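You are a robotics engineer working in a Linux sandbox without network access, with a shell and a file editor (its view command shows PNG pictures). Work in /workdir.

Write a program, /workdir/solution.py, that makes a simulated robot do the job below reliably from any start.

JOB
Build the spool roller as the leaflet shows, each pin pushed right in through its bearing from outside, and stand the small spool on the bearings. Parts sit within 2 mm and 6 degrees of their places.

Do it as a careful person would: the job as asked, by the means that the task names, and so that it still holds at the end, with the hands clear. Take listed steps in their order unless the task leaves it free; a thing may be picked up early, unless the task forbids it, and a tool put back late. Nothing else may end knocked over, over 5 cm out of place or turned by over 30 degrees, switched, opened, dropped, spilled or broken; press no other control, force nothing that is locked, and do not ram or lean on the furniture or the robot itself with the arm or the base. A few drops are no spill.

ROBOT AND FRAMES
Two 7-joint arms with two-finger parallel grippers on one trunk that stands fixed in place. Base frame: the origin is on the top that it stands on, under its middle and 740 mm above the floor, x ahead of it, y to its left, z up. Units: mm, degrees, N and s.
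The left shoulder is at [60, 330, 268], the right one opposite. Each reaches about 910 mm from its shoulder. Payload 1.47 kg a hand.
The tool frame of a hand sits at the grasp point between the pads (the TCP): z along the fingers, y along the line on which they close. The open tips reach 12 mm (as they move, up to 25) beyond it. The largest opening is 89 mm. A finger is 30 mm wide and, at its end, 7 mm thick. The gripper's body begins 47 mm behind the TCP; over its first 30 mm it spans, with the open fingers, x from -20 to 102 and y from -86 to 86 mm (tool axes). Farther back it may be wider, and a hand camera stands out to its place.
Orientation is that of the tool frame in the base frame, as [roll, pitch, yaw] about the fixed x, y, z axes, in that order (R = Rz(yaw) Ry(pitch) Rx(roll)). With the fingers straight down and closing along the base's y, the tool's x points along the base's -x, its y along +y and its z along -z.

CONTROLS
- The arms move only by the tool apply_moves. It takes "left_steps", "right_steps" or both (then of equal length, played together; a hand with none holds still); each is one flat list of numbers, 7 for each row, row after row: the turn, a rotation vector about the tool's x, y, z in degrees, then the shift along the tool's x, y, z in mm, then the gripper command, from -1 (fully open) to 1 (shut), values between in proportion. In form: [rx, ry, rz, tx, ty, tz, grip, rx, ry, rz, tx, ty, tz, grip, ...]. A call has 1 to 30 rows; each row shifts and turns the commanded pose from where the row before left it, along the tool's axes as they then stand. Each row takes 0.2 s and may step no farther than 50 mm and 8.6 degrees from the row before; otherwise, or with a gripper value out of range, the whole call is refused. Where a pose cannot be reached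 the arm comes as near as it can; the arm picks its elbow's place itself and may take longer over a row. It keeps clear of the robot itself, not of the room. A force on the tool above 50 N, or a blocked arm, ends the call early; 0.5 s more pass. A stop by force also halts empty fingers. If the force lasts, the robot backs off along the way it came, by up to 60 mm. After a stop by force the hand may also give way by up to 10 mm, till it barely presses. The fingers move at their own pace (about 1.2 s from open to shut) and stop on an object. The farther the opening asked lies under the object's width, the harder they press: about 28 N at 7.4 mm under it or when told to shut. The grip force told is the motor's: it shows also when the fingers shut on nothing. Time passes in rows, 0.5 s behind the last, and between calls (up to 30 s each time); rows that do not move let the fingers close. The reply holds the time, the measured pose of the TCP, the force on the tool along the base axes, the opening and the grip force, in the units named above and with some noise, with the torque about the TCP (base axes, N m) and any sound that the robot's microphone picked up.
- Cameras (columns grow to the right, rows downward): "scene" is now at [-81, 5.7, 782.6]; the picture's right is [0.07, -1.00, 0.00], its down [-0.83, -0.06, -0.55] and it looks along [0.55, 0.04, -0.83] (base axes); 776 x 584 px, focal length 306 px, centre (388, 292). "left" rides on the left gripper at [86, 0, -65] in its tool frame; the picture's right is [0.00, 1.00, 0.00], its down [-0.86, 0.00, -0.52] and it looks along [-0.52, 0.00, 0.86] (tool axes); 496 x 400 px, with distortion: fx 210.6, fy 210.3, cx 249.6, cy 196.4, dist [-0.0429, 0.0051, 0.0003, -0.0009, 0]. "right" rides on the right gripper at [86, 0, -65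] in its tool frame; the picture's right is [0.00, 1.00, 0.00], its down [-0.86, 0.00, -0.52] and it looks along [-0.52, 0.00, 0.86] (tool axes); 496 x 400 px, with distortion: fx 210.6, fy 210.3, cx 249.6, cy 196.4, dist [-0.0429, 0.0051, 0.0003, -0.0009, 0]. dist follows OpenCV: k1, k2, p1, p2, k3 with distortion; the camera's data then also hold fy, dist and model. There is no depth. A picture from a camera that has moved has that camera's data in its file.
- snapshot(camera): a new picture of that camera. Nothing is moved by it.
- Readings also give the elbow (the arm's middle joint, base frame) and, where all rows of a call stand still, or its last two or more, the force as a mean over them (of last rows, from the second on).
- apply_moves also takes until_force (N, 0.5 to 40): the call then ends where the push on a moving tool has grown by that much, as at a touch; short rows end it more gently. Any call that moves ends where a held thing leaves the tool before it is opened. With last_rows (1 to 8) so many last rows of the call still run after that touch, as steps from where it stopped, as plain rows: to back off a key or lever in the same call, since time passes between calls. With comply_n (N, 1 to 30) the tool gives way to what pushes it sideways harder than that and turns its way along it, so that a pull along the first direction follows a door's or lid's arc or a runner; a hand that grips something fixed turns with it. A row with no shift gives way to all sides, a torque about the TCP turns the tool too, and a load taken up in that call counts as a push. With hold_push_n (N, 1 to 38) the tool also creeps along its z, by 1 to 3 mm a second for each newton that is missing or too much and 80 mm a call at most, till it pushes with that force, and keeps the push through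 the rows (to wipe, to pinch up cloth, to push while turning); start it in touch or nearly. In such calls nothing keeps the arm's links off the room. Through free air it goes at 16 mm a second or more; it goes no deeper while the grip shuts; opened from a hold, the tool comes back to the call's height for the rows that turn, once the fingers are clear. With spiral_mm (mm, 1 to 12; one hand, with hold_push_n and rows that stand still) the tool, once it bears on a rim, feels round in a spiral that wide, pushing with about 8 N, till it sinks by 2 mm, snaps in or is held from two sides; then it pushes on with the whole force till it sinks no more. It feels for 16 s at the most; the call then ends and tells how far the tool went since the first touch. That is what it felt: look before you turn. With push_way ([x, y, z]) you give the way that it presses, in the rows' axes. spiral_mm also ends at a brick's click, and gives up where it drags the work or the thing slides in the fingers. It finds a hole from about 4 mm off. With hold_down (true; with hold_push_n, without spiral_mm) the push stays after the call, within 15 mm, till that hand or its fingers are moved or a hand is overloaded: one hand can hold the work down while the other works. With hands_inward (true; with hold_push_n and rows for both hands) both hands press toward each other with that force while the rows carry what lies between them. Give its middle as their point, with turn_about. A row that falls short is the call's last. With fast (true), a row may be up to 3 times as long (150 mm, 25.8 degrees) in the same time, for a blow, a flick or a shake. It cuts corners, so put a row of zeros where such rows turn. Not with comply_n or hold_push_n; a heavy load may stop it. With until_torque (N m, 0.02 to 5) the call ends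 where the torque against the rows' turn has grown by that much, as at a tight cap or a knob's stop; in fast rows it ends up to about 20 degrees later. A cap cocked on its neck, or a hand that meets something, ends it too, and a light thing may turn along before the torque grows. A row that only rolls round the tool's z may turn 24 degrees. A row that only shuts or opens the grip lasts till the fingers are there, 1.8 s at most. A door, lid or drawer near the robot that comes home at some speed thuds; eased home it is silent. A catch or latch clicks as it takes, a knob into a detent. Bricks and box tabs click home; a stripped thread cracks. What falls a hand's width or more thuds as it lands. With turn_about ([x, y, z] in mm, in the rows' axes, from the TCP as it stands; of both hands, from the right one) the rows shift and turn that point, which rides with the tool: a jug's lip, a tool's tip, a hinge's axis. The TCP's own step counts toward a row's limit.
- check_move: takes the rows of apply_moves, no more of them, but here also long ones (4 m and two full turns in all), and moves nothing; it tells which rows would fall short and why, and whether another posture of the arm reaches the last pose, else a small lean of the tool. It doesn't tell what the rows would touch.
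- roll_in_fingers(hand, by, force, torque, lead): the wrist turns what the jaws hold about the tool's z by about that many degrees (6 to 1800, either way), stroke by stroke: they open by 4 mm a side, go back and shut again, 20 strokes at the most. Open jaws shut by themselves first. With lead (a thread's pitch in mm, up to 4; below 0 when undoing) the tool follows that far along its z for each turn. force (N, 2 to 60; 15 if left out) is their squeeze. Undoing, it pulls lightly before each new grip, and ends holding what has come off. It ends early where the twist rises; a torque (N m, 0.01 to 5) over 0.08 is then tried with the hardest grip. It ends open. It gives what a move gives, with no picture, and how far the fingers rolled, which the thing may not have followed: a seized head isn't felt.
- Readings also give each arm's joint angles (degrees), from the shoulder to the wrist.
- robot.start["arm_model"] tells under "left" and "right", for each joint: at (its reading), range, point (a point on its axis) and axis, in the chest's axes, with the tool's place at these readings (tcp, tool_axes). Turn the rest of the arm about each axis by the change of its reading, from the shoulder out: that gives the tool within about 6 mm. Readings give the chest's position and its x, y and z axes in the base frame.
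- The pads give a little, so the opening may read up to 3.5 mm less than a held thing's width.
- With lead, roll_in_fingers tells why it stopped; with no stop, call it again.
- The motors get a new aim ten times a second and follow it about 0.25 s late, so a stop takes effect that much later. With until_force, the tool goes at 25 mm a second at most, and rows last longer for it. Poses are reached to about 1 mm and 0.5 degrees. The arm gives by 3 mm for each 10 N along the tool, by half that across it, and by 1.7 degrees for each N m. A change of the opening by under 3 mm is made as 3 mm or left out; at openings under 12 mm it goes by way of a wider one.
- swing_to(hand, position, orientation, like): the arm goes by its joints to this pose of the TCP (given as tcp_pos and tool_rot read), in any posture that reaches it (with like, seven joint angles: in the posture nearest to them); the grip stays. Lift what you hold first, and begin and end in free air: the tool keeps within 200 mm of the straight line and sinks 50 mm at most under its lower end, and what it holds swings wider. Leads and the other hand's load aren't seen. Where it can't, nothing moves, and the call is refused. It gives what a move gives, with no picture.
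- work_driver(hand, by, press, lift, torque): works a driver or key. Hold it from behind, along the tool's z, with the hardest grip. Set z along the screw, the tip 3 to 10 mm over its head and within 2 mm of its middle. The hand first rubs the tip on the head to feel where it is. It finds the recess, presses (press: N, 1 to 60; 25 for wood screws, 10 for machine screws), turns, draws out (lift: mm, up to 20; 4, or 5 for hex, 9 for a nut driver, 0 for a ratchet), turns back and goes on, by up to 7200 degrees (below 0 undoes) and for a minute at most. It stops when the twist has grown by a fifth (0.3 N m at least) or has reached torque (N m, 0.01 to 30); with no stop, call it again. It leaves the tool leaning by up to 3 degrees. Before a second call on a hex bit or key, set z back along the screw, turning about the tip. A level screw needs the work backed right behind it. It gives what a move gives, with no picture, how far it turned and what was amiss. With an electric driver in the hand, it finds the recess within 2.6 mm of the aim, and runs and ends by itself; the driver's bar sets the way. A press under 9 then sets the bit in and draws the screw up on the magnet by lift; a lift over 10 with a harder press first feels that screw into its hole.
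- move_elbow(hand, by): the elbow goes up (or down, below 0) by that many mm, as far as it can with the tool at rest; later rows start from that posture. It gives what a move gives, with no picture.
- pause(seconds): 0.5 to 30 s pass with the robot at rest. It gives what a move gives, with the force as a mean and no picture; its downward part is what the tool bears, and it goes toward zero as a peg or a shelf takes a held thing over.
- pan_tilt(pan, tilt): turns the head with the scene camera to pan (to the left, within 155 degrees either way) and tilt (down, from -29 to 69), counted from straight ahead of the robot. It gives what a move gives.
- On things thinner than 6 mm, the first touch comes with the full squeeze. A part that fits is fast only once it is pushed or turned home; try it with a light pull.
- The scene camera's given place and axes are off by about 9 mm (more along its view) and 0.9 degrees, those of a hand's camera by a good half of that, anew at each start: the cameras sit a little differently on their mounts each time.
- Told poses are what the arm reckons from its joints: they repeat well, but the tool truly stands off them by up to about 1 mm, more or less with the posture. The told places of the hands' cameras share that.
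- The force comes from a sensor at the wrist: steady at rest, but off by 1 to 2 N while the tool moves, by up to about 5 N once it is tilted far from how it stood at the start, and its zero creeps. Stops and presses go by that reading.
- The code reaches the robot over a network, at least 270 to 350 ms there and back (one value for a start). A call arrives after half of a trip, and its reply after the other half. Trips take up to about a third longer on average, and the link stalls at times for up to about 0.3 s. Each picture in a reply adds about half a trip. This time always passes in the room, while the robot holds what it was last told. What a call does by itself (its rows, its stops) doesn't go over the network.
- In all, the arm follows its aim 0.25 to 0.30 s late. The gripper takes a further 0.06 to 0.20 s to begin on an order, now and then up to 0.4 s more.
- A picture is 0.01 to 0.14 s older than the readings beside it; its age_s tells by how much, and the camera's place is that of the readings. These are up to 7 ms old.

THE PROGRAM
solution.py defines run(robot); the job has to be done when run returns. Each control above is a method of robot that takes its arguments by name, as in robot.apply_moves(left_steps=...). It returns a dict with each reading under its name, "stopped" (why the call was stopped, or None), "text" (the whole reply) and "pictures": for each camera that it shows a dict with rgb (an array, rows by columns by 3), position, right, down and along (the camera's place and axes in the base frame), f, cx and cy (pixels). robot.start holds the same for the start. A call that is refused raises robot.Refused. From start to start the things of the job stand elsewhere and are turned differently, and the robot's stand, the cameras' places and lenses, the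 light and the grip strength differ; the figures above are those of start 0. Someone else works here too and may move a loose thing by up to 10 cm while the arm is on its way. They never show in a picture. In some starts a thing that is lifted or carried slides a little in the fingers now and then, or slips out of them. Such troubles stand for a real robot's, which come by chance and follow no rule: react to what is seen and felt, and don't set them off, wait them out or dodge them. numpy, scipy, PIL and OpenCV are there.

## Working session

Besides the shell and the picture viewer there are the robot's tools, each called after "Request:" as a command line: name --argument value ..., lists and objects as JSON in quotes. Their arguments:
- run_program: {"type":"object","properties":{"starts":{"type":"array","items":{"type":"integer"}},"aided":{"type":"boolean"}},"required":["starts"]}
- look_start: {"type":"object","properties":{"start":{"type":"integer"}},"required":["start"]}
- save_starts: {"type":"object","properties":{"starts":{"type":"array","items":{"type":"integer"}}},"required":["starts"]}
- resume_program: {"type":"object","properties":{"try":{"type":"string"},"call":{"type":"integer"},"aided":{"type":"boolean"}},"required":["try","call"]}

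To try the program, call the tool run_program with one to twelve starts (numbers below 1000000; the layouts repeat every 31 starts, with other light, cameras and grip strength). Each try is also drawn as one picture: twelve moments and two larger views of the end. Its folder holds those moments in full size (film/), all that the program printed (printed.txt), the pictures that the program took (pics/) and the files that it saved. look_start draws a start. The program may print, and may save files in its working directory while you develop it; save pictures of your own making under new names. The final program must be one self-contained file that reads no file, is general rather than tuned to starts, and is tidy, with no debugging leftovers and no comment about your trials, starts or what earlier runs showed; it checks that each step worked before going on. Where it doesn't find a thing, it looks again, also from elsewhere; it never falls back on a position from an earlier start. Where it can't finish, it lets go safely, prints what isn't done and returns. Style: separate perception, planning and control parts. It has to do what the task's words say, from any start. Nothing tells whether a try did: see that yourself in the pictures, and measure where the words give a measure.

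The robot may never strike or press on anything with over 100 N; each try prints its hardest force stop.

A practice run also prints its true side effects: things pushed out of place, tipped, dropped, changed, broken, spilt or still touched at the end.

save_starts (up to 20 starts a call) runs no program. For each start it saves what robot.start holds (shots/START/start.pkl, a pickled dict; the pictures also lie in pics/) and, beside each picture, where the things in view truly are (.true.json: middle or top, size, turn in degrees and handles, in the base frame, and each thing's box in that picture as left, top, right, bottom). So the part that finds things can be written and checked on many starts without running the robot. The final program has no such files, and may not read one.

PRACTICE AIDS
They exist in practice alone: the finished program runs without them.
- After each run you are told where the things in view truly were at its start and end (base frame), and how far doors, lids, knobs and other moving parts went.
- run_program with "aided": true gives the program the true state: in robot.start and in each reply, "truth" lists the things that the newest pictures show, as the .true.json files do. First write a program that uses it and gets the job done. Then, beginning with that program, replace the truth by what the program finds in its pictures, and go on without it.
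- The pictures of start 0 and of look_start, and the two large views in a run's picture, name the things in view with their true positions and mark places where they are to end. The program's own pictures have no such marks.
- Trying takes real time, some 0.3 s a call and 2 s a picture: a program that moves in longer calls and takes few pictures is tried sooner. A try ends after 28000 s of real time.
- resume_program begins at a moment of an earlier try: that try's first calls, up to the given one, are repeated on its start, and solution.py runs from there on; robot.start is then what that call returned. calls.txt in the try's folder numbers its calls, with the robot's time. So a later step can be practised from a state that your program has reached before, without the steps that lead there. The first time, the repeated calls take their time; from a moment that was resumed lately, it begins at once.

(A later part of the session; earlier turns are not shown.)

```bash
cd /workdir && cat src/e_plan.py
```

```text
# ======================================================================================
# Planning: postures and routes
# ======================================================================================

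ELBOWS = np.array([0, 45, -45, 90, -90, 150, -150])
AMPLE_ROOM = 30.0
# A way through free air: the lifts at its start and its end, the joints above its end, and the room that it has.
Route = namedtuple('Route', 'up down joints room')


class Block:
    """An obstacle: a box, or a drum about its y axis."""

    def __init__(self, pose, half, drum=False):
        self.inverse, self.half, self.drum = inv(pose), np.array(half, float), drum

    def distance(self, points):
        x, y, z = np.moveaxis(abs(moved(self.inverse, points)), -1, 0)
        local = np.stack([np.hypot(x, z), y, 0 * z] if self.drum else [x, y, z], -1)
        return norm(np.maximum(local - self.half, 0), axis=-1)


class Balls:
    """An obstacle made of balls: the other arm."""

    def __init__(self, centres, radii):
        self.centres, self.radii = centres, radii

    def distance(self, points):
        return (norm(points[..., None, :] - self.centres, axis=-1) - self.radii).min(-1)


def column(x, y, radius, height):
    return Block(shift(x, y) @ turn('x', 90), (radius, height, 0), drum=True)


def is_spool(load):
    return load is not None and load[0] is SPOOL


def hand_balls(opening, load=None):
    """Balls (x, y, z, radius) that wrap a hand and its load, in its tool frame."""
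    fingers = [(0, side * (opening / 2 + out), z, radius) for side in (-1, 1)
               for out, z, radius in ((3, 8, 17), (10, -20, 21))]
    links = [(0, side * (opening / 4 + 40), -55, 25) for side in (-1, 1)]
    body = [(0, -18, -85, 38), (0, 18, -85, 38), (0, 0, -120, 45), (0, 0, -160, 45), (0, 0, -205, 48),
            (0, 0, -247, 52)]
    camera = [(80, 0, -70, 32), (50, 0, -105, 32)]
    held = [] if load is None else [(*load[1][:3, 3], SPOOL_RADIUS + 3 if is_spool(load) else SHAFT_LENGTH)]
    return np.array(fingers + links + body + camera + held, float)


class Chain:
    """An arm's kinematics; all methods work on many postures at once."""

    def __init__(self, start, side):
        model = start['arm_model'][side]
        chest = frame(start['chest position'], np.array(start['chest axes']).T)
        self.outward = 1 if side == 'left' else -1
        self.zero, self.limits = np.array(model['at']), np.array(model['range'])
        self.points, self.axes = moved(chest, model['point']), unit(np.array(model['axis']) @ chest[:3, :3].T)
        self.tool = chest @ frame(model['tcp'], Rotation.from_matrix(np.array(model['tool_axes']).T).as_matrix())
        self.pedestal = column(*self.points[0, :2], 63, self.points[0, 2] + 30)

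    def forward(self, joints):
        """The tool's poses, and each joint's point and axis."""
        angles, link, points, axes = np.radians(joints - self.zero), np.eye(4)[None], [], []
        for point, axis, angle in zip(self.points, self.axes, angles.T[:, :, None, None]):
            cross, step = np.cross(np.eye(3), axis), np.tile(np.eye(4), (len(joints), 1, 1))
            step[:, :3, :3] += np.sin(angle) * cross + (1 - np.cos(angle)) * (cross @ cross)
            step[:, :3, 3] = point - step[:, :3, :3] @ point
            link = link @ step
            points.append(link[:, :3, :3] @ point + link[:, :3, 3])
            axes.append(link[:, :3, :3] @ axis)
        return link @ self.tool, np.stack(points, 1), np.stack(axes, 1)

    def solve(self, goals, joints, elbows=None):
        """Postures for the goals near the given ones, nan for none; elbows sets how far out the elbow stands."""
        joints, lever = np.array(joints, float), 200.0
        outward = unit(np.cross((0, 0, self.outward), goals[:, :3, 3] - self.points[0]))
        for _ in range(18):
            tool, points, axes = self.forward(joints)
            spin = np.cross(tool[:, :3, :3], goals[:, :3, :3], axis=1).sum(2) / 2
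            error = np.c_[goals[:, :3, 3] - tool[:, :3, 3], lever * spin]
            slopes = np.dstack([np.cross(axes, tool[:, None, :3, 3] - points), lever * axes])
            if elbows is not None:
                sideways = (np.cross(axes, points[:, 3:4] - points) * outward[:, None]).sum(2) * (np.arange(7) < 3)
                error = np.c_[error, elbows - ((points[:, 3] - points[:, 0]) * outward).sum(1)]
                slopes = np.dstack([slopes, sideways])
            step = np.linalg.solve(slopes @ slopes.swapaxes(1, 2) + 50 * np.eye(7), slopes @ error[..., None])[..., 0]
            joints += np.degrees(step * np.minimum(1, 0.35 / (abs(step).max(1, keepdims=True) + 1e-9)))
        return np.where(norm(error[:, :6], axis=1, keepdims=True) < 1, joints, np.nan)

    def postures(self, goals, elbows):
        """Elbow-up postures for the goals."""
        way = goals[:, :3, 3] - self.points[0]
        azimuth = np.degrees(np.arctan2(way[:, 1], way[:, 0]))
        roll = np.degrees(np.arctan2(goals[:, 1, 0], goals[:, 0, 0])) - azimuth
        seeds, swivels = np.tile([0.0, 0, 0, 120, 0, 60, 0], (len(goals), 1)), 50 * np.tanh(elbows / 60)
        seeds[:, 0], seeds[:, 1] = -self.outward * azimuth - swivels, 10 + abs(elbows) / 5
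        seeds[:, 2], seeds[:, 6] = swivels, self.outward * roll
        return wrap(self.solve(goals, seeds, elbows) - self.limits.mean(1)) + self.limits.mean(1)

    def balls(self, joints, hand):
        """Centres and radii of the balls that wrap the arm; those of the hand come first."""
        tool, points, axes = self.forward(joints)
        shoulder, elbow, wrist = points[:, 0], points[:, 3], points[:, 5]
        upward, inward = unit(points[:, 2] - shoulder), -self.outward * axes[:, 1]
        upper = ((0, 77, 62), (50, 80, 61), (100, 70, 60), (150, 35, 58), (200, 0, 55))
        limb = [(shoulder + along * upward + aside * inward, radius) for along, aside, radius in upper]
        limb += [(elbow + share * (wrist - elbow), 70 - 15 * share) for share in np.linspace(0, 1, 5)]
        centres = hand[:, :3] @ tool[:, :3, :3].swapaxes(1, 2) + tool[:, None, :3, 3]
        return (np.concatenate([centres, np.stack([centre for centre, _ in limb], 1)], 1),
                np.r_[hand[:, 3], [radius for _, radius in limb]])

    def room(self, joints, hand, blocks, leaving=False):
        """How far postures keep from obstacles, the table, the arm's pedestal, the joints' limits and the full stretch.

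        When leaving the first posture, a part of the limb that comes no nearer than it is there has room enough."""
        centres, radii = self.balls(joints, hand)
        gaps = np.array([block.distance(centres) - radii for block in blocks])
        if leaving:
            limb = gaps[..., len(hand):]
            limb[limb > limb[:, :1] - 2] = AMPLE_ROOM
        own = (self.pedestal.distance(centres) - radii)[:, :len(hand)].min(1)
        height = (centres[..., 2] - radii)[:, len(hand):].min(1) - TAB_TOP
        limits = 2.5 * np.minimum(joints - self.limits[:, 0], self.limits[:, 1] - joints).min(1)
        shoulder, elbow, wrist = self.forward(joints)[1].swapaxes(0, 1)[[0, 3, 5]]
        slack = norm(elbow - shoulder, axis=1) + norm(wrist - elbow, axis=1) - norm(wrist - shoulder, axis=1)
        return np.nan_to_num(np.min([gaps.min((0, 2)), height, own, limits, slack], 0), nan=-1000)

    def rate(self, paths, hand, blocks):
        """For each path of tool poses and each place of the elbow: the merit, and the postures along it."""
        goals, elbows = np.repeat(paths, len(ELBOWS), 0).swapaxes(0, 1), np.tile(ELBOWS, len(paths))
        postures = [self.postures(goals[0], elbows)]
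        for goal in goals[1:]:
            postures.append(self.solve(goal, postures[-1]))
        room = np.min([self.room(joints, hand, blocks) for joints in postures], 0)
        merits = np.minimum(room, AMPLE_ROOM) - abs(elbows) / 30 - np.nan_to_num(postures[0][:, 2] / 45) ** 2
        return merits.reshape(len(paths), -1), np.stack(postures, 1).reshape(len(paths), len(ELBOWS), -1, 7)

    def route(self, start, end, hand, blocks):
        """The best way from one posture to another: straight up, over by the joints, straight down."""
        lifts = np.array([0, 40, 90, 150, 220, 300])
        above = [self.solve(np.array([shift(z=lift) @ self.forward(joints[None])[0][0] for lift in lifts]),
                            np.tile(joints, (len(lifts), 1))) for joints in (start, end)]
        routes = []
        for (up, first), (down, last) in itertools.product(zip(lifts, above[0]), zip(lifts, above[1])):
            room = self.room(np.linspace(first, last, 24), hand, blocks, leaving=True).min()
            routes.append(Route(up, down, last, min(room, AMPLE_ROOM)))
        return max(routes, key=lambda route: (route.room > 0, route.room - (route.up + route.down) / 60))


# ======================================================================================
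# Planning: where the hands and the base go
# ======================================================================================

def corner_grip(lean):
    """A hand that leans about the line on which it closes, with the lower corner of its pads at the origin."""
    return turn('y', lean) @ FINGERS_DOWN @ shift(-np.sign(lean) * FINGER_HALF_WIDTH, 0, -PAD_REACH)


# The tool's pose in the frame of the thing that it grips.
BASE_GRIP, BASE_GRIP_WIDTH = shift(z=42) @ FINGERS_DOWN, 62.0
BEARING_GRIP = shift(z=26.5) @ FINGERS_DOWN
PIN_GRIP = upright(-17, 0, 180, 19.4) @ FINGERS_DOWN
SPOOL_GRIP = shift(z=47) @ FINGERS_DOWN
# One finger in the hub and one on the rim: takes the spool when it has fallen over.
HUB_GRIP, HUB_GRIP_WIDTH = shift(0, 19, 45) @ turn('x', 90), 49.0
# Across a bearing's rim with the corners of the pads: takes it when it lies flat, and still lets it into a fork.
RIM_GRIP = shift(0, -2.3, -1) @ turn('x', -90) @ turn('z', 90) @ corner_grip(-68)
FINGER_PLAYS = (8, 4)    # how much wider than a stray part the fingers open
SEARCH_OPENING = 60.0
# The edge of the shut finger tips that does the pressing, in the tool frame.
PRESS_EDGE = shift(-FINGER_HALF_WIDTH, 0, 24.7)
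PRESS_LEAN, BACKING_LEAN = 15, 22
# At its work pose the base has its y side +1 toward the left arm and -1 toward the right one.
OWN_SIDE = {'left': 1, 'right': -1}
BASE_SWEEP, STIFF_LEVER, PARK_HEIGHT = 84.0, 520.0, 340.0
MAST = column(-10, 0, 40, 800)


def both_ways(tool):
    return [tool, tool @ turn('z', 180)]


def view_pose(target, yaw, height):
    """A tool pose from which the hand's camera has a place on the table well in view."""
    return upright(*target[:2], yaw, height) @ shift(-30) @ FINGERS_DOWN


def slant_view(target, yaw):
    """A tool pose from which the hand's camera looks slantwise at a place on the table, from near by."""
    return upright(*target[:2], yaw, 85) @ shift(20) @ FINGERS_DOWN


def press_pose(base, fork, distance, lean):
    """Shut fingers on a fork's axle line, that far outside its face, with the hand leaning outward."""
    edge = base @ pin_seat(fork) @ shift(-distance)
    return edge @ turn('z', 180) @ turn('y', lean) @ FINGERS_DOWN @ inv(PRESS_EDGE)


# A way to take a thing: its pose, the tool's pose in it, its width there, and whether it can be fitted like that.
Hold = namedtuple('Hold', 'place grip width fits cost', defaults=(True, 0.0))


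def clearing_holds(place, stations, width):
    """Holds from above, with the pads' ends or corners, across those stations of a part whose y axis lies level."""
    grips = [(shift(x, 0, z) @ FINGERS_DOWN, abs(x) / 6 + 1.5 * z) for x in (0, 7, -7, 12, -12) for z in (0, 4)]
    grips = [(grip @ shift(z=-PAD_REACH), cost) for grip, cost in grips]
    grips += [(corner_grip(lean), 2) for lean in (20, -20, 40, -40)]
    levelled = [upright(*at[:2, 3], heading(at @ turn('z', 90)) - 90, at[2, 3] - 2.3)
                for at in stations if abs(at[2, 1]) < 0.2]
    return [Hold(place, inv(place) @ at @ grip, width, False, cost) for at in levelled for grip, cost in grips]


def bearing_holds(pose):
    spun = [pose @ turn('y', spin) for spin in range(0, 360, 15)]
    grips = [(shift(x, 0, z) @ BEARING_GRIP, BEARING_WIDTH, abs(x) / 3 + z)
             for x, z in ((0, 0), (7, 0), (-7, 0), (0, 2.5))] + [(RIM_GRIP, 2 * BEARING_RADIUS, 3)]
    holds = [Hold(place, grip, width, True, cost)
             for at in spun for place in both_ways(at) for grip, width, cost in grips]
    return holds + clearing_holds(pose, [at @ turn('z', 90) for at in spun], 2 * BEARING_RADIUS)


def pin_holds(pose):
    holds = [Hold(pose, shift(x, 0, z) @ PIN_GRIP, HEAD_WIDTH, True, abs(x) / 2 + z)
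             for x in (0, 6, -3) for z in (0, 2.5)]
    on_head, on_shaft = (clearing_holds(pose, [pose @ shift(x) @ turn('x', roll) for roll in range(0, 360, 30)], width)
                         for x, width in ((-HEAD_LENGTH / 2, HEAD_WIDTH), (10, SHAFT_WIDTH)))
    head, pads = Block(pose @ shift(-HEAD_LENGTH / 2), (7, 7.5, 7.5)), finger_shape(SHAFT_WIDTH).wire(14)
    on_shaft = [hold for hold in on_shaft if head.distance(moved(hold.place @ hold.grip, pads)).min() > 1]
    middle = pose @ upright((SHAFT_LENGTH - HEAD_LENGTH) / 2, 0, 90)
    on_ends = clearing_holds(pose, both_ways(middle), HEAD_LENGTH + SHAFT_LENGTH)
    return holds + on_head + on_shaft + [hold._replace(cost=hold.cost + 8) for hold in on_ends]


def hub_holds(pose):
    return [Hold(face @ turn('y', spin), grip, HUB_GRIP_WIDTH, False)
            for face in both_ways(pose) for spin in range(0, 360, 20) for grip in both_ways(HUB_GRIP)]


def laid_down(tool, load):
    """The tool's pose that sets its load down at the origin: the spool upright, a pin not steep, else as it lay."""
    shape, held = load
    if shape is SPOOL:
        return spool_stance(90) @ inv(held)
    rise = np.degrees(np.arcsin((tool @ held)[2, 0])) if shape is PIN else 0.0
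    if abs(rise) > 25:
        tool = max((tool @ turn('y', lean) for lean in (45, -45)),
                   key=lambda leaned: leaned[2, 0] * 0.01 - abs((leaned @ held)[2, 0]))
    lowest = min(shape.lowest(tool @ held), finger_shape(HEAD_WIDTH).lowest(tool) - 0.5)
    return shift(*-(tool @ held)[:2, 3], -lowest) @ tool


class Planner:
    """Chooses postures and places that keep clear of what is on the bench."""

    def __init__(self, start, bench):
        self.chains, self.bench = {side: Chain(start, side) for side in OWN_SIDE}, bench

    def obstacles(self, spool=True):
        """The tall things; the spool is left out for the hand that takes it."""
        bench, blocks = self.bench, [MAST]
        if bench.leaflet is not None:
            blocks.append(Block(bench.leaflet @ shift(0, -20.4, 132) @ turn('x', 60.8), (210, 151, 3)))
            blocks.append(Block(bench.leaflet @ shift(0, 65, 115) @ turn('x', 104), (142, 119, 3)))
        if bench.spool is not None and spool:
            blocks.append(Block(bench.spool, (SPOOL_RADIUS, SPOOL_WIDTH / 2, 0), drum=True))
        return blocks

    def rate(self, side, paths, opening, load=None, among=None):
        """Merits and postures for each path and each place of the elbow."""
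        blocks = self.obstacles(not is_spool(load)) if among is None else among
        return self.chains[side].rate(paths, hand_balls(opening, load), blocks)

    def best_side(self, paths, opening, sides=('right', 'left'), among=None):
        """The arm that suits any of these paths best, the first one preferred, and its merit."""
        merits = [self.rate(side, paths, opening, among=among)[0].max() for side in sides]
        best = int(np.argmax(merits - 12 * np.arange(len(sides))))
        return sides[best], merits[best]

    def body(self, side, postures, opening, load):
        """An arm in all these postures, as an obstacle."""
        centres, radii = self.chains[side].balls(postures, hand_balls(opening, load))
        return Balls(centres.reshape(-1, 3), np.tile(radii, len(postures)))

    def room(self, side, joints, opening, load, block):
        return self.chains[side].room(joints[None], hand_balls(opening, load), [block])[0]

    def route(self, side, start, end, opening, load, shunned=()):
        """The way over the low things, and round the tall ones and any more obstacles."""
        blocks = [*self.obstacles(not is_spool(load)), Block(np.eye(4), (2000, 2000, TAB_TOP)), *shunned]
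        return self.chains[side].route(start, end, hand_balls(opening, load), blocks)

    def clutter(self):
        """The low things that may stand in the fingers' way: the floors, and what rises from them."""
        bench = self.bench
        tray, base = bench.tray, bench.base
        walls = [Block(tray @ shift(y=side * 98), (130, 2, TRAY_RIM)) for side in (-1, 1)]
        walls += [Block(tray @ shift(side * 128), (2, 100, TRAY_RIM)) for side in (-1, 1)]
        walls += [Block(tray @ pocket @ shift(z=-13.3), (14.5, 7, 10)) for pocket in POCKETS]
        walls += [Block(tray @ rest @ shift(14, 0, -7.5), (2.5, 5, 4)) for rest in RESTS]
        walls += [Block(base @ shift(x * FORK_X, y * SLOT_Y), (13, 12, CHEEK_TOP)) for x, y in FORKS]
        walls += [Block(base @ shift(y=side * 27.8), (12, 3.3, TAB_TOP)) for side in (-1, 1)]
        walls += [Block(pose, (BEARING_RADIUS, BEARING_WIDTH / 2, 0), drum=True) for pose in bench.placed(BEARINGS)]
        walls += [Block(pose @ shift(x), half) for pose in bench.placed(PINS)
                  for x, half in ((-7, (7, 7.5, 7.5)), (12, (12, 4, 4)))]
        return [Block(pose, half) for pose, *half in bench.floors()], walls + self.obstacles(spool=False)

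    def rate_holds(self, holds, play, fumbled):
        """Those holds that have room for fingers opened by so much more than the part, as (score, hold) pairs."""
        floors, walls = self.clutter()
        fingers = {width: np.vstack([gripper_screen(opening, 0).wire(14) for opening in (width, width + play)])
                   for width in {hold.width for hold in holds}}
        rated = []
        for hold in holds:
            tool, body = hold.place @ hold.grip, hand_balls(hold.width + play)[4:]
            lean = np.degrees(np.arccos(np.clip(-tool[2, 2], -1, 1)))
            if lean > 70:
                continue
            points, centres = moved(tool, fingers[hold.width]), moved(tool, body[:, :3])
            room = min(3, *(5 * floor.distance(points).min() for floor in floors),
                       *(wall.distance(points).min() for wall in walls),
                       *((wall.distance(centres) - body[:, 3]).min() for wall in walls))
            misses = sum(apart(tool, other) < 5 and norm(rotation_vector(inv(tool) @ other)) < 20 for other in fumbled)
            if room > 0.3:
                rated.append((4 * room + 20 * (hold.fits and room > 1.2) - hold.cost - lean / 15 - 15 * misses, hold))
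        return rated

    def pick_hold(self, holds, bonuses, fumbled, among=None):
        """The arm, the hold and the opening that suit a stray part best, or None; each arm has its bonus."""
        choices = []
        for play in FINGER_PLAYS:
            rated = self.rate_holds(holds, play, fumbled)
            paths = [[shift(z=height) @ hold.place @ hold.grip for height in (50, 0)] for _, hold in rated]
            for side, bonus in bonuses.items() if rated else ():
                merits = self.rate(side, paths, max(30, holds[0].width + play), among=among)[0].max(1)
                choices += [(score + min(merit, 12) + bonus + 2 * play, side, hold, hold.width + play)
                            for (score, hold), merit in zip(rated, merits) if merit > 0]
        best = max(choices, key=lambda choice: choice[0], default=None)
        LOG('holds', len(choices), *((best[0], best[1], best[2].grip, *best[2][2:], best[3]) if best else ()))
        return best and best[1:]

    def pick_stroke(self, shape, pose):
        """Three tool poses along a stroke of the shut fingers that pushes a part into the open; or None."""
        floors, walls = self.clutter()
        ground, *_, level = self.bench.floor_at(pose[:3, 3])
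        top, tips, strokes = -shape.lowest(turn('x', 180) @ pose), gripper_screen(0, 0).wire(10), []
        for yaw in heading(ground) + np.arange(0, 360, 45):
            way = upright(*pose[:2, 3], yaw)
            course = moved(way, [(x, 0, pose[2, 3]) for x in range(0, 41, 4)])
            gaps = np.min([wall.distance(course) for wall in walls], 0)
            behind = -shape.lowest(turn('y', -90) @ inv(way) @ pose)
            for aside, z, (spin, half) in itertools.product(range(-3, 4), np.linspace(level + 1.5, top - 3, 7),
                                                            ((0, 15), (90, 7)) if gaps.min() > 3 else ()):
                tools = [way @ upright(x - behind - half, aside, spin, z + tip_reach(0)) @ FINGERS_DOWN
                         for x in range(-4, 41, 11)]
                points = np.vstack([moved(tool, tips) for tool in tools])
                room = min(block.distance(points).min() for block in floors + walls)
                if room > 0.6:
                    strokes.append((4 * min(room, 2) + min(gaps[-1], 25) / 2 - z / 2 - abs(aside) / 2, tools[::2]))
        LOG('strokes', len(strokes))
        return max(strokes, key=lambda stroke: stroke[0])[1] if strokes else None

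    def pick_drag(self, shape, pose):
        """Three tool poses by which the finger tips drag a part lying in the base square to its middle; or None."""
        base, walls, tips = self.bench.base, self.clutter()[1], gripper_screen(0, 0).wire(10)
        lying, top = upright(*pose[:2, 3], heading(pose)), -shape.lowest(turn('x', 180) @ pose)
        if apart(lying, base) > FORK_X or top > AXLE_Z:
            return None
        goal, middle, drags = upright(*base[:2, 3], heading(pose)), 0, []
        if shape is PIN:
            squared = heading(pose) - wrap(heading(pose) - heading(base), 90)
            goal, middle = upright(*base[:2, 3], squared) @ shift(-8), -HEAD_LENGTH / 2
        for x, y, spin in itertools.product(range(-6, 7, 2), range(-6, 7, 2), range(0, 180, 15)):
            touch = upright(middle + x, y, spin, top + tip_reach(0)) @ FINGERS_DOWN
            tools = [at @ shift(z=z) @ touch for at, z in ((lying, 2), (lying, -1.2), (goal, -1.2))]
            points = np.vstack([moved(tool, tips) for tool in tools[1:]])
            room = min(wall.distance(points).min() for wall in walls)
            if room > 0.6:
                drags.append((min(room, 2) - np.hypot(x, y) / 4, tools))
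        LOG('drags', len(drags))
        return max(drags, key=lambda drag: drag[0])[1] if drags else None

    def lookouts(self, near):
        """Places from which to search the table, those near a given one first."""
        grid = np.array([(x, y, 0.0) for x in range(150, 800, 150) for y in range(-600, 601, 150)])
        grid = grid[self.bench.inside_table(grid) > 70]
        return [near, near, *sorted(grid, key=lambda place: norm((place - near)[:2]))]

    def places_to_lay(self, side, tool, load):
        """Tool poses that lay a part taken at this pose where it has room and can be taken anew, the best first."""
        grid = np.array([(x, y, 0.0) for x in range(200, 720, 35) for y in range(-560, 561, 35)])
        grid = grid[abs(norm((grid - self.chains[side].points[0])[:, :2], axis=1) - 470) < 230]
        from_base, from_old = norm(grid - self.bench.base[:3, 3], axis=1), norm(grid - tool[:3, 3], axis=1)
        scores = np.minimum(np.min([self.free_floor(grid), from_base - BASE_SWEEP - 20, from_old], 0), 70)
        scores -= from_base / 20
        spots = list(itertools.product(np.argsort(-scores)[:40], range(0, 360, 45)))
        places, laid = [upright(*grid[k, :2], yaw) for k, yaw in spots], laid_down(tool, load)
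        if load[0] is PIN:
            anew, arms = upright(0, 0, heading(laid @ load[1]), HEAD_WIDTH / 2) @ PIN_GRIP, np.min
        elif load[0] is BEARING:
            anew, arms = shift(z=BEARING_WIDTH / 2) @ turn('x', 90) @ RIM_GRIP, np.max
        else:
            anew, arms = spool_stance(90) @ SPOOL_GRIP, np.max
        paths, among = [[place @ anew] for place in places], self.obstacles(not is_spool(load))
        taking = arms([self.rate(arm, paths, 30, among=among)[0].max(1) for arm in OWN_SIDE], 0)
        laying = self.rate(side, [[place @ laid] for place in places], 30, load)[0].max(1)
        order = np.argsort(-scores[[k for k, _ in spots]] - np.clip(taking, -40, 15) - np.minimum(laying, 15))
        return [places[k] @ laid for k in order[:15]]

    def pick_pin(self, pins, needed):
        """The arm and the pin's index that go best together; arms whose side needs a pin come first."""
        paths = [[shift(z=height) @ pin @ PIN_GRIP for height in (65, 0)] for pin in pins.values()]
        merits = {side: self.rate(side, paths, 30)[0].max(1) for side in OWN_SIDE}
        choices = [(min(merits[side][k], 15) + 10 * (side in needed) + 2 * (side == 'right')
                    - np.clip(merits[other][k], 0, 15) / 10, side, index)
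                   for side, other in itertools.permutations(OWN_SIDE) for k, index in enumerate(pins)]
        return max(choices)[1:]

    def free_floor(self, places):
        """How far places on the table lie from the trays, the leaflet's foot and the table's edge."""
        bench = self.bench
        flats = ((bench.leaflet, (210, 97, 200)), (bench.tray, (130, 100, 200)), (bench.spool_tray, (100, 80, 200)))
        gaps = [Block(pose, half).distance(places) for pose, half in flats if pose is not None]
        return np.min(gaps + [bench.inside_table(places)], 0)

    def rate_work_poses(self, bases):
        """How much room both hands have to set and press the pins, and the base to be turned round.

        An arm presses the more weakly, the farther from its shoulder the pins' lines pass; that counts against it."""
        merits, levers = [self.free_floor(np.array(bases)[:, :3, 3]) - BASE_SWEEP + 10], []
        for side, y in OWN_SIDE.items():
            levers.append(FORK_X - (inv(bases) @ np.r_[self.chains[side].points[0], 1])[:, 0])
            for x in (-1, 1):
                paths = [[shift(z=height) @ press_pose(base, (x, y), 28, PRESS_LEAN) for height in (50, 0)]
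                         + [base @ pin_seat((x, y)) @ shift(-32) @ PIN_GRIP] for base in bases]
                merits.append(self.rate(side, paths, 15)[0].max(1))
        return np.min(merits, 0) - np.maximum(np.max(levers, 0) - STIFF_LEVER, 0) / 6

    def work_pose(self, base):
        """The nearest good place to build the roller, with the pins' axes running from arm to arm."""
        steps = [(x, y) for x, y in itertools.product(range(-60, 61, 30), range(-75, 76, 25)) if np.hypot(x, y) < 80]
        poses = [upright(base[0, 3] + x, base[1, 3] + y, yaw) for x, y in steps for yaw in range(-45, 46, 15)]
        merits = self.rate_work_poses(poses)
        costs = np.array([apart(pose, base) / 12 + abs(heading(pose)) / 10 for pose in poses])
        best = int(np.argmax(merits - costs))
        return poses[best], merits[best]

    def finger_views(self, side):
        """Tool poses in which a hand's camera sees the fingers against the table or a tray, away from the spool."""
        bench = self.bench
        grid = np.array([(x, OWN_SIDE[side] * y, 0.0) for x in range(400, 641, 40) for y in range(-100, 401, 50)])
        scores = np.min([bench.inside_table(grid), Block(bench.leaflet, (210, 97, 0)).distance(grid),
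                         norm(grid - bench.spool[:3, 3], axis=1) - 130], 0)
        return [upright(*grid[k, :2], yaw, 130) @ shift(60) @ turn('y', -45) @ FINGERS_DOWN
                for k, yaw in zip(np.argsort(-scores), OWN_SIDE[side] * np.array([-30, 0, -60, -15, -45, 15, -75, 30]))]

    def park_poses(self, side, shunned=()):
        """Places high up where a hand leaves the base and the scene camera's view free, and what to keep from."""
        poses = [shift(x, OWN_SIDE[side] * y, PARK_HEIGHT + z) @ FINGERS_DOWN
                 for z in (0, 80) for y in (380, 300, 460) for x in (440, 540)]
        blocks = [*self.obstacles(), *shunned]
        if self.bench.base is not None:
            blocks.append(column(*self.bench.base[:2, 3], 150, 480))
        merits = self.rate(side, [[pose] for pose in poses], FULL_OPENING, among=blocks)[0].max(1)
        return [pose for pose, merit in zip(poses, merits) if merit > merits.max() - 8], blocks
```

```bash
cd /workdir && cat src/g_job.py | head -340
```

```text
# ======================================================================================
# The job
# ======================================================================================

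PIN_HOME = 1.5          # a pin that stands out less than this is right in
PIN_STARTED = 18.5      # one that stands out less than this is well into the outer cheek
FORCE_LIMIT = 50.0      # the force at which the robot stops itself


class Job:
    """Looks at the roller, does the first step that is still open, and looks again."""

    def __init__(self, robot):
        self.link, self.bench = Link(robot), Bench()
        self.planner = Planner(robot.start, self.bench)
        self.pilot = Pilot(self.link, self.planner)
        self.arms = self.pilot.arms
        self.built = self.done = False
        self.tries = Counter()
        self.fumbled = []    # tool poses at which a stray part was not caught

    def run(self):
        self.bench.survey(Picture(self.link.reply['pictures']['scene']), ['leaflet'])
        self.bench.unsure.add('leaflet')
        try:
            self.work()
        except Stuck as stuck:
            print(f'Not done: {stuck}. {len(self.empty_forks())} bearings, '
                  f'{len(FORKS) - len(self.bench.pins) + len(self.proud_pins())} pins and the spool are not in place.')
        for arm in sorted(self.arms.values(), key=lambda hand: hand.load is None):
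            self.clear_hand(arm)

    def work(self):
        shaken = False
        while not self.done:
            try:
                if shaken:
                    self.recover()
                shaken = False
                self.allow(50, 'the steps lead nowhere')
                self.next_step()
            except Setback as setback:
                print(f'Setback: {setback}.')
                self.allow(20, 'too much went wrong')
                if isinstance(setback, NoWay):
                    self.bench.unsure.update(('leaflet', 'base'))
                shaken = True

    def allow(self, most, reason):
        """Counts a try, and gives up for this reason after so many."""
        self.tries[reason] += 1
        if self.tries[reason] > most:
            raise Stuck(reason)

    def empty_forks(self):
        return [fork for fork in FORKS if fork not in self.bench.bearings]

    def proud_pins(self):
        return [fork for fork, standout in self.bench.pins.items() if standout > PIN_HOME]

    def next_step(self):
        if self.bench.unsure:
            self.survey()
        for arm in self.arms.values():
            if arm.mount is None:
                self.pilot.calibrate(arm)
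        if self.holder() and self.holder().makeshift:
            self.put_down(self.holder())
        if self.built:
            return self.stand_spool()
        self.inspect()
        empty, proud = self.empty_forks(), self.proud_pins()
        if not empty and not proud and len(self.bench.pins) == len(FORKS):
            self.built = True
        elif self.set_base():
            pass
        elif empty:
            self.fit_bearing(empty[0])
        elif proud:
            self.press_again(proud[0])
        else:
            self.fit_next_pin()

    def recover(self):
        """Notes what has left the fingers, and brings low hands up out of the work."""
        self.link.call('pause', seconds=2)
        for arm in self.arms.values():
            if arm.lost_load:
                if is_spool(arm.load):
                    self.bench.unsure.update(('spool', 'base'))
                self.bench.lost_at = arm.pose[:3, 3]
                arm.release(40)
            if arm.pose[2, 3] < 90:
                arm.lift(90 - arm.pose[2, 3], step=10)

    def clear_hand(self, arm):
        """Puts down what a hand still holds, and takes it well away from the work."""
        for _ in range(3):
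            try:
                self.recover()
                if arm.load is not None:
                    self.put_down(arm)
                return self.pilot.park(arm)
            except Setback as setback:
                print(f'Setback: {setback}.')

    # Looking --------------------------------------------------------------------------

    def overviews(self):
        """Pictures of the table: from the scene camera with the arms out of its view, then from the raised hands."""
        for arm in self.arms.values():
            self.pilot.park(arm)
        for pan, tilt in (0, 55), (20, 50), (-20, 50), (0, 40):
            self.link.call('pan_tilt', pan=pan, tilt=tilt)
            yield Picture(self.link.snapshot('scene'))
        for arm, (x, y) in itertools.product(self.arms.values(), ((480, 250), (600, 60))):
            with suppress(NoWay):
                above = shift(x, OWN_SIDE[arm.side] * y, PARK_HEIGHT) @ FINGERS_DOWN
                self.pilot.go(self.pilot.alone(arm), [[pose] for pose in both_ways(above)], arm.opening)
                yield arm.look()

    def survey(self, names=()):
        """Finds the named things and all missing ones; one that does not show is taken to be where it was seen."""
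        self.bench.unsure.update(names)
        for picture in self.overviews():
            self.bench.survey(picture, self.bench.missing())
            if not self.bench.unsure:
                return
        missing = ' and the '.join(self.bench.missing())
        self.allow(2, f'the {missing} could not be found')
        if all(getattr(self.bench, name) is not None for name in self.bench.unsure):
            self.bench.unsure.clear()
        raise Setback(f'no camera shows the {missing}')

    def view_base(self, arm, yaws):
        """A picture of the base from above, with the hand at one of these angles to it."""
        bench = self.bench
        for _ in range(4):
            thought = bench.base
            self.pilot.go(arm, [[view_pose(thought[:2, 3], heading(thought) + yaw, 115)] for yaw in yaws], arm.opening)
            picture = arm.look()
            surprise = bench.see_base(picture)
            if surprise is None:
                self.survey()
                continue
            if bench.correction is None:
                bench.correct((bench.base - thought)[:2, 3] * (apart(bench.base, thought) < 35))
            if surprise < 20:
                return picture
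        raise Setback('the base is not seen well')

    def inspect(self):
        """Reads off which parts are in the base; looks from its other sides as well where one seems gone or loose."""
        bench, arm = self.bench, self.pilot.alone(self.holder() or self.arms['right'])
        views = [(self.view_base(arm, (0, 180)), bench.base)]
        bench.see_forks(views)
        for yaw in heading(arm.pose) - heading(bench.base) + np.array([180, 90, -90]):
            accounted = len(bench.placed(BEARINGS)) + len(bench.placed(PINS)) + (arm.load is not None)
            if 0 < accounted < 2 * len(FORKS) or self.proud_pins():
                with suppress(NoWay):
                    views.append((self.view_base(arm, yaw + np.array([0, 25, -25])), bench.base))
                    bench.see_forks(views)

    def check_base(self, arm, allowance):
        """Measures the base from where the hand is; gives the picture."""
        picture = arm.look()
        surprise = self.bench.see_base(picture)
        if surprise is None or surprise > allowance:
            raise Setback('the base is not where it was')
        return picture

    def view_tray(self):
        """Looks at the whole tray from the pins' side, and reads off which parts are on it."""
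        arm, bench = self.pilot.alone(self.arms['right']), self.bench
        for _ in range(3):
            thought = bench.tray
            self.pilot.go(arm, [[thought @ upright(0, -10, -90, 200) @ FINGERS_DOWN]], arm.opening)
            picture = arm.look()
            tray = TRAY_KIND.locate(picture, thought, [(LEAFLET, bench.leaflet)])
            if tray is None:
                self.survey(['tray'])
                continue
            bench.tray = upright(*tray[:2, 3], heading(tray))
            if apart(tray, thought) < 30:
                return bench.see_stock(picture)
        raise Setback('the tray is not seen well')

    def look_from(self, choices):
        """One hand's pictures, one from each choice of tool poses to which it finds a way over the table."""
        choices = [[[pose] for pose in poses if self.bench.inside_table([(pose @ CAMERA_MOUNT)[:3, 3]])[0] > 0]
                   for poses in choices]
        if not any(choices):
            return []
        side, merit = self.planner.best_side(sum(choices, []), SEARCH_OPENING, self.pilot.busy_first())
        pictures = []
        for paths in filter(None, choices) if merit > 0 else ():
            arm = self.pilot.alone(self.arms[side])
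            arm.set_opening(SEARCH_OPENING)
            with suppress(NoWay):
                self.pilot.go(arm, paths, SEARCH_OPENING)
                pictures.append(arm.look())
        return pictures

    def find_stray(self, part):
        """Searches the table outward from where a part was lost, looking round the likeliest place after each view."""
        bench, suspects = self.bench, []
        visited = np.zeros((0, 3))

        def promise(suspect):
            return suspect[0] - 0.16 * (norm(visited - suspect[1], axis=1) < 12).sum()

        for count, lookout in enumerate(self.planner.lookouts(bench.tray[:3, 3] if bench.lost_at is None
                                                              else bench.lost_at)):
            yaw = 100 * (count + self.tries[f'a {part.name} is lost'])
            for picture in self.look_from([[view_pose(lookout, yaw + way, 150) for way in (0, 180, 90, -90)]]):
                suspects += bench.suspects(part, picture)
            suspects = [suspect for suspect in suspects if promise(suspect) > 0.25]
            LOG('suspects', np.array([[fit[0], *fit[1]] for fit in suspects]))
            if suspects:
                _, place = max(suspects, key=promise)
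                pictures = self.look_from([[slant_view(place, yaw + third + aside) for aside in (0, 25, -25, 50, -50)]
                                           for third in (0, 120, 240)])
                state = part.measure(pictures, place, bench) if len(pictures) > 1 else None
                if state is not None:
                    bench.lost_at = state[:3]
                    return state
                visited = np.vstack([visited, place])
        self.allow(1, f'a {part.name} is lost')
        raise Setback(f'a {part.name} is not found')

    # Gripping -------------------------------------------------------------------------

    def holder(self):
        return next((arm for arm in self.arms.values() if arm.load is not None), None)

    @staticmethod
    def grasp(arm, hold, name):
        """Comes down on a thing with open fingers and shuts them on it; gives its pose in the tool frame."""
        tool, wide = hold.place @ hold.grip, arm.opening
        if not arm.steer(tool, step=5, until_force=4):
            if apart(arm.pose, tool) > 3:
                raise Setback(f'the fingers met something on their way to the {name}')
            arm.move(shift(z=arm.pose[2, 3] - arm.aim[2, 3] + 0.7) @ arm.aim)
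        arm.set_opening(0)
        LOG('grasp', inv(tool) @ arm.pose, arm.opening, arm.reading('ft_force'))
        if not hold.width - 3 < arm.opening < hold.width + 1.5:
            found = arm.opening
            arm.set_opening(wide)
            raise Setback(f'the fingers shut to {found:.0f} mm on the {name}')
        arm.taken_at, arm.makeshift, held = arm.pose, not hold.fits, inv(hold.grip)
        held[[0, 2], 3] = (inv(arm.pose) @ hold.place)[[0, 2], 3]
        return held

    def put_down(self, arm):
        """Puts the spool back where it stood; sets a fallen one, or a small part, on an open place of the table."""
        goals, among, spool = [arm.taken_at], None, is_spool(arm.load)
        if not (spool and stands(arm.taken_at @ arm.load[1])):
            goals = self.planner.places_to_lay(arm.side, arm.taken_at, arm.load)
            among = self.planner.obstacles(not spool) + [column(*self.bench.base[:2, 3], BASE_SWEEP, TAB_TOP)]
        paths = [[shift(z=60) @ goal, goal, goal @ shift(z=-60) if spool else shift(z=60) @ goal] for goal in goals]
        _, goal, away = paths[self.pilot.go(self.pilot.alone(arm), paths, arm.opening, among)]
        if arm.move(shift(z=14) @ goal, step=8, until_force=3):
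            arm.steer(shift(z=0.3) @ goal, step=2.5, until_force=3)
        self.bench.lost_at = (goal @ arm.load[1])[:3, 3]
        if spool:
            self.bench.spool = goal @ arm.load[1]
        arm.release(arm.opening + 12)
        arm.move(away @ inv(goal) @ arm.aim, step=15)

    def nudge(self, part, state):
        """Pushes or drags a part out of a tight spot with the shut fingers, where they have room for that."""
        pose = part.pose(state)
        stroke = self.planner.pick_drag(part.shape, pose) or self.planner.pick_stroke(part.shape, pose)
        if stroke is None:
            return
        paths = [[shift(z=50) @ path[0], *path] for path in zip(*map(both_ways, stroke))]
        arm = self.pilot.alone(self.arms[self.planner.best_side(paths, 0, self.pilot.busy_first())[0]])
        _, start, middle, end = paths[self.pilot.go(arm, paths, arm.opening)]
        arm.set_opening(0)
        if arm.move(shift(z=22) @ start, step=10, until_force=4) and arm.steer(start, step=4, until_force=3):
            if arm.steer(middle, step=4, until_force=8):
                LOG('middle', inv(middle) @ arm.pose, arm.reading('ft_force'))
                arm.move(end @ inv(middle) @ arm.aim, step=3, until_force=8)
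                LOG('end', inv(end) @ arm.pose, arm.reading('ft_force'))
            self.bench.lost_at = state[:3] + (arm.pose - start)[:3, 3]
        arm.lift(50, step=10)

    def fetch_stray(self, part, holds, wanted):
        """Finds and takes a part that has left its place; one that lies awkwardly is first laid down elsewhere."""
        for _ in range(3):
            state = self.find_stray(part)
            bonuses = {side: 12 * (side in wanted) - 3 * k for k, side in enumerate(self.pilot.busy_first())}
            pick = self.planner.pick_hold(holds(part.pose(state)), bonuses, self.fumbled)
            if pick is None:
                self.allow(4, f'a {part.name} lies where the fingers cannot get at it')
                self.nudge(part, state)
                raise Setback(f'the fingers had no room at the {part.name}')
            side, hold, opening = pick
            arm, tool = self.pilot.alone(self.arms[side]), hold.place @ hold.grip
            self.fumbled.append(tool)
            self.pilot.go(arm, [[shift(z=50) @ tool, tool]], opening)
            arm.set_opening(opening)
            arm.move(shift(z=22) @ tool, step=10, until_force=5)
            closer, support = part.refine([arm.look()], state, (1, 1, 0, 0, 0), [(BASE, self.bench.base)])
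            LOG('closer', support, closer - state)
            if support > 0.5:
                hold = hold._replace(place=shift(*(closer - state)[:3]) @ hold.place)
            arm.load = part.shape, self.grasp(arm, hold, part.name)
            self.fumbled.pop()
            arm.lift(60, step=12)
            if hold.fits:
                return arm
            self.put_down(arm)
        raise Setback(f'the {part.name} cannot be taken so that it fits')

    @contextmanager
    def taking(self, part, index):
        """Counts a miss against a part's place on the tray unless the part is taken from it."""
        self.bench.misses[part, index] += 1
        self.bench.lost_at = self.bench.stock[part][index][:3, 3]
        yield self.bench.stock[part][index]
        self.bench.misses[part, index] -= 1
        del self.bench.stock[part][index]

    # The base -------------------------------------------------------------------------

    def set_base(self):
        """Moves the base to where both hands can work on it, unless it is there; tells whether it did."""
        base = self.bench.base
        merit = self.planner.rate_work_poses([base])[0] if abs(heading(base)) < 50 else -np.inf
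        if merit > AMPLE_ROOM - 10:
            return False
        goal, best = self.planner.work_pose(base)
        LOG('work pose', merit, best, goal)
        if merit > best - 8:
            return False
        self.move_base(goal, [wrap(heading(goal) - heading(base), 180)])
        return True
```

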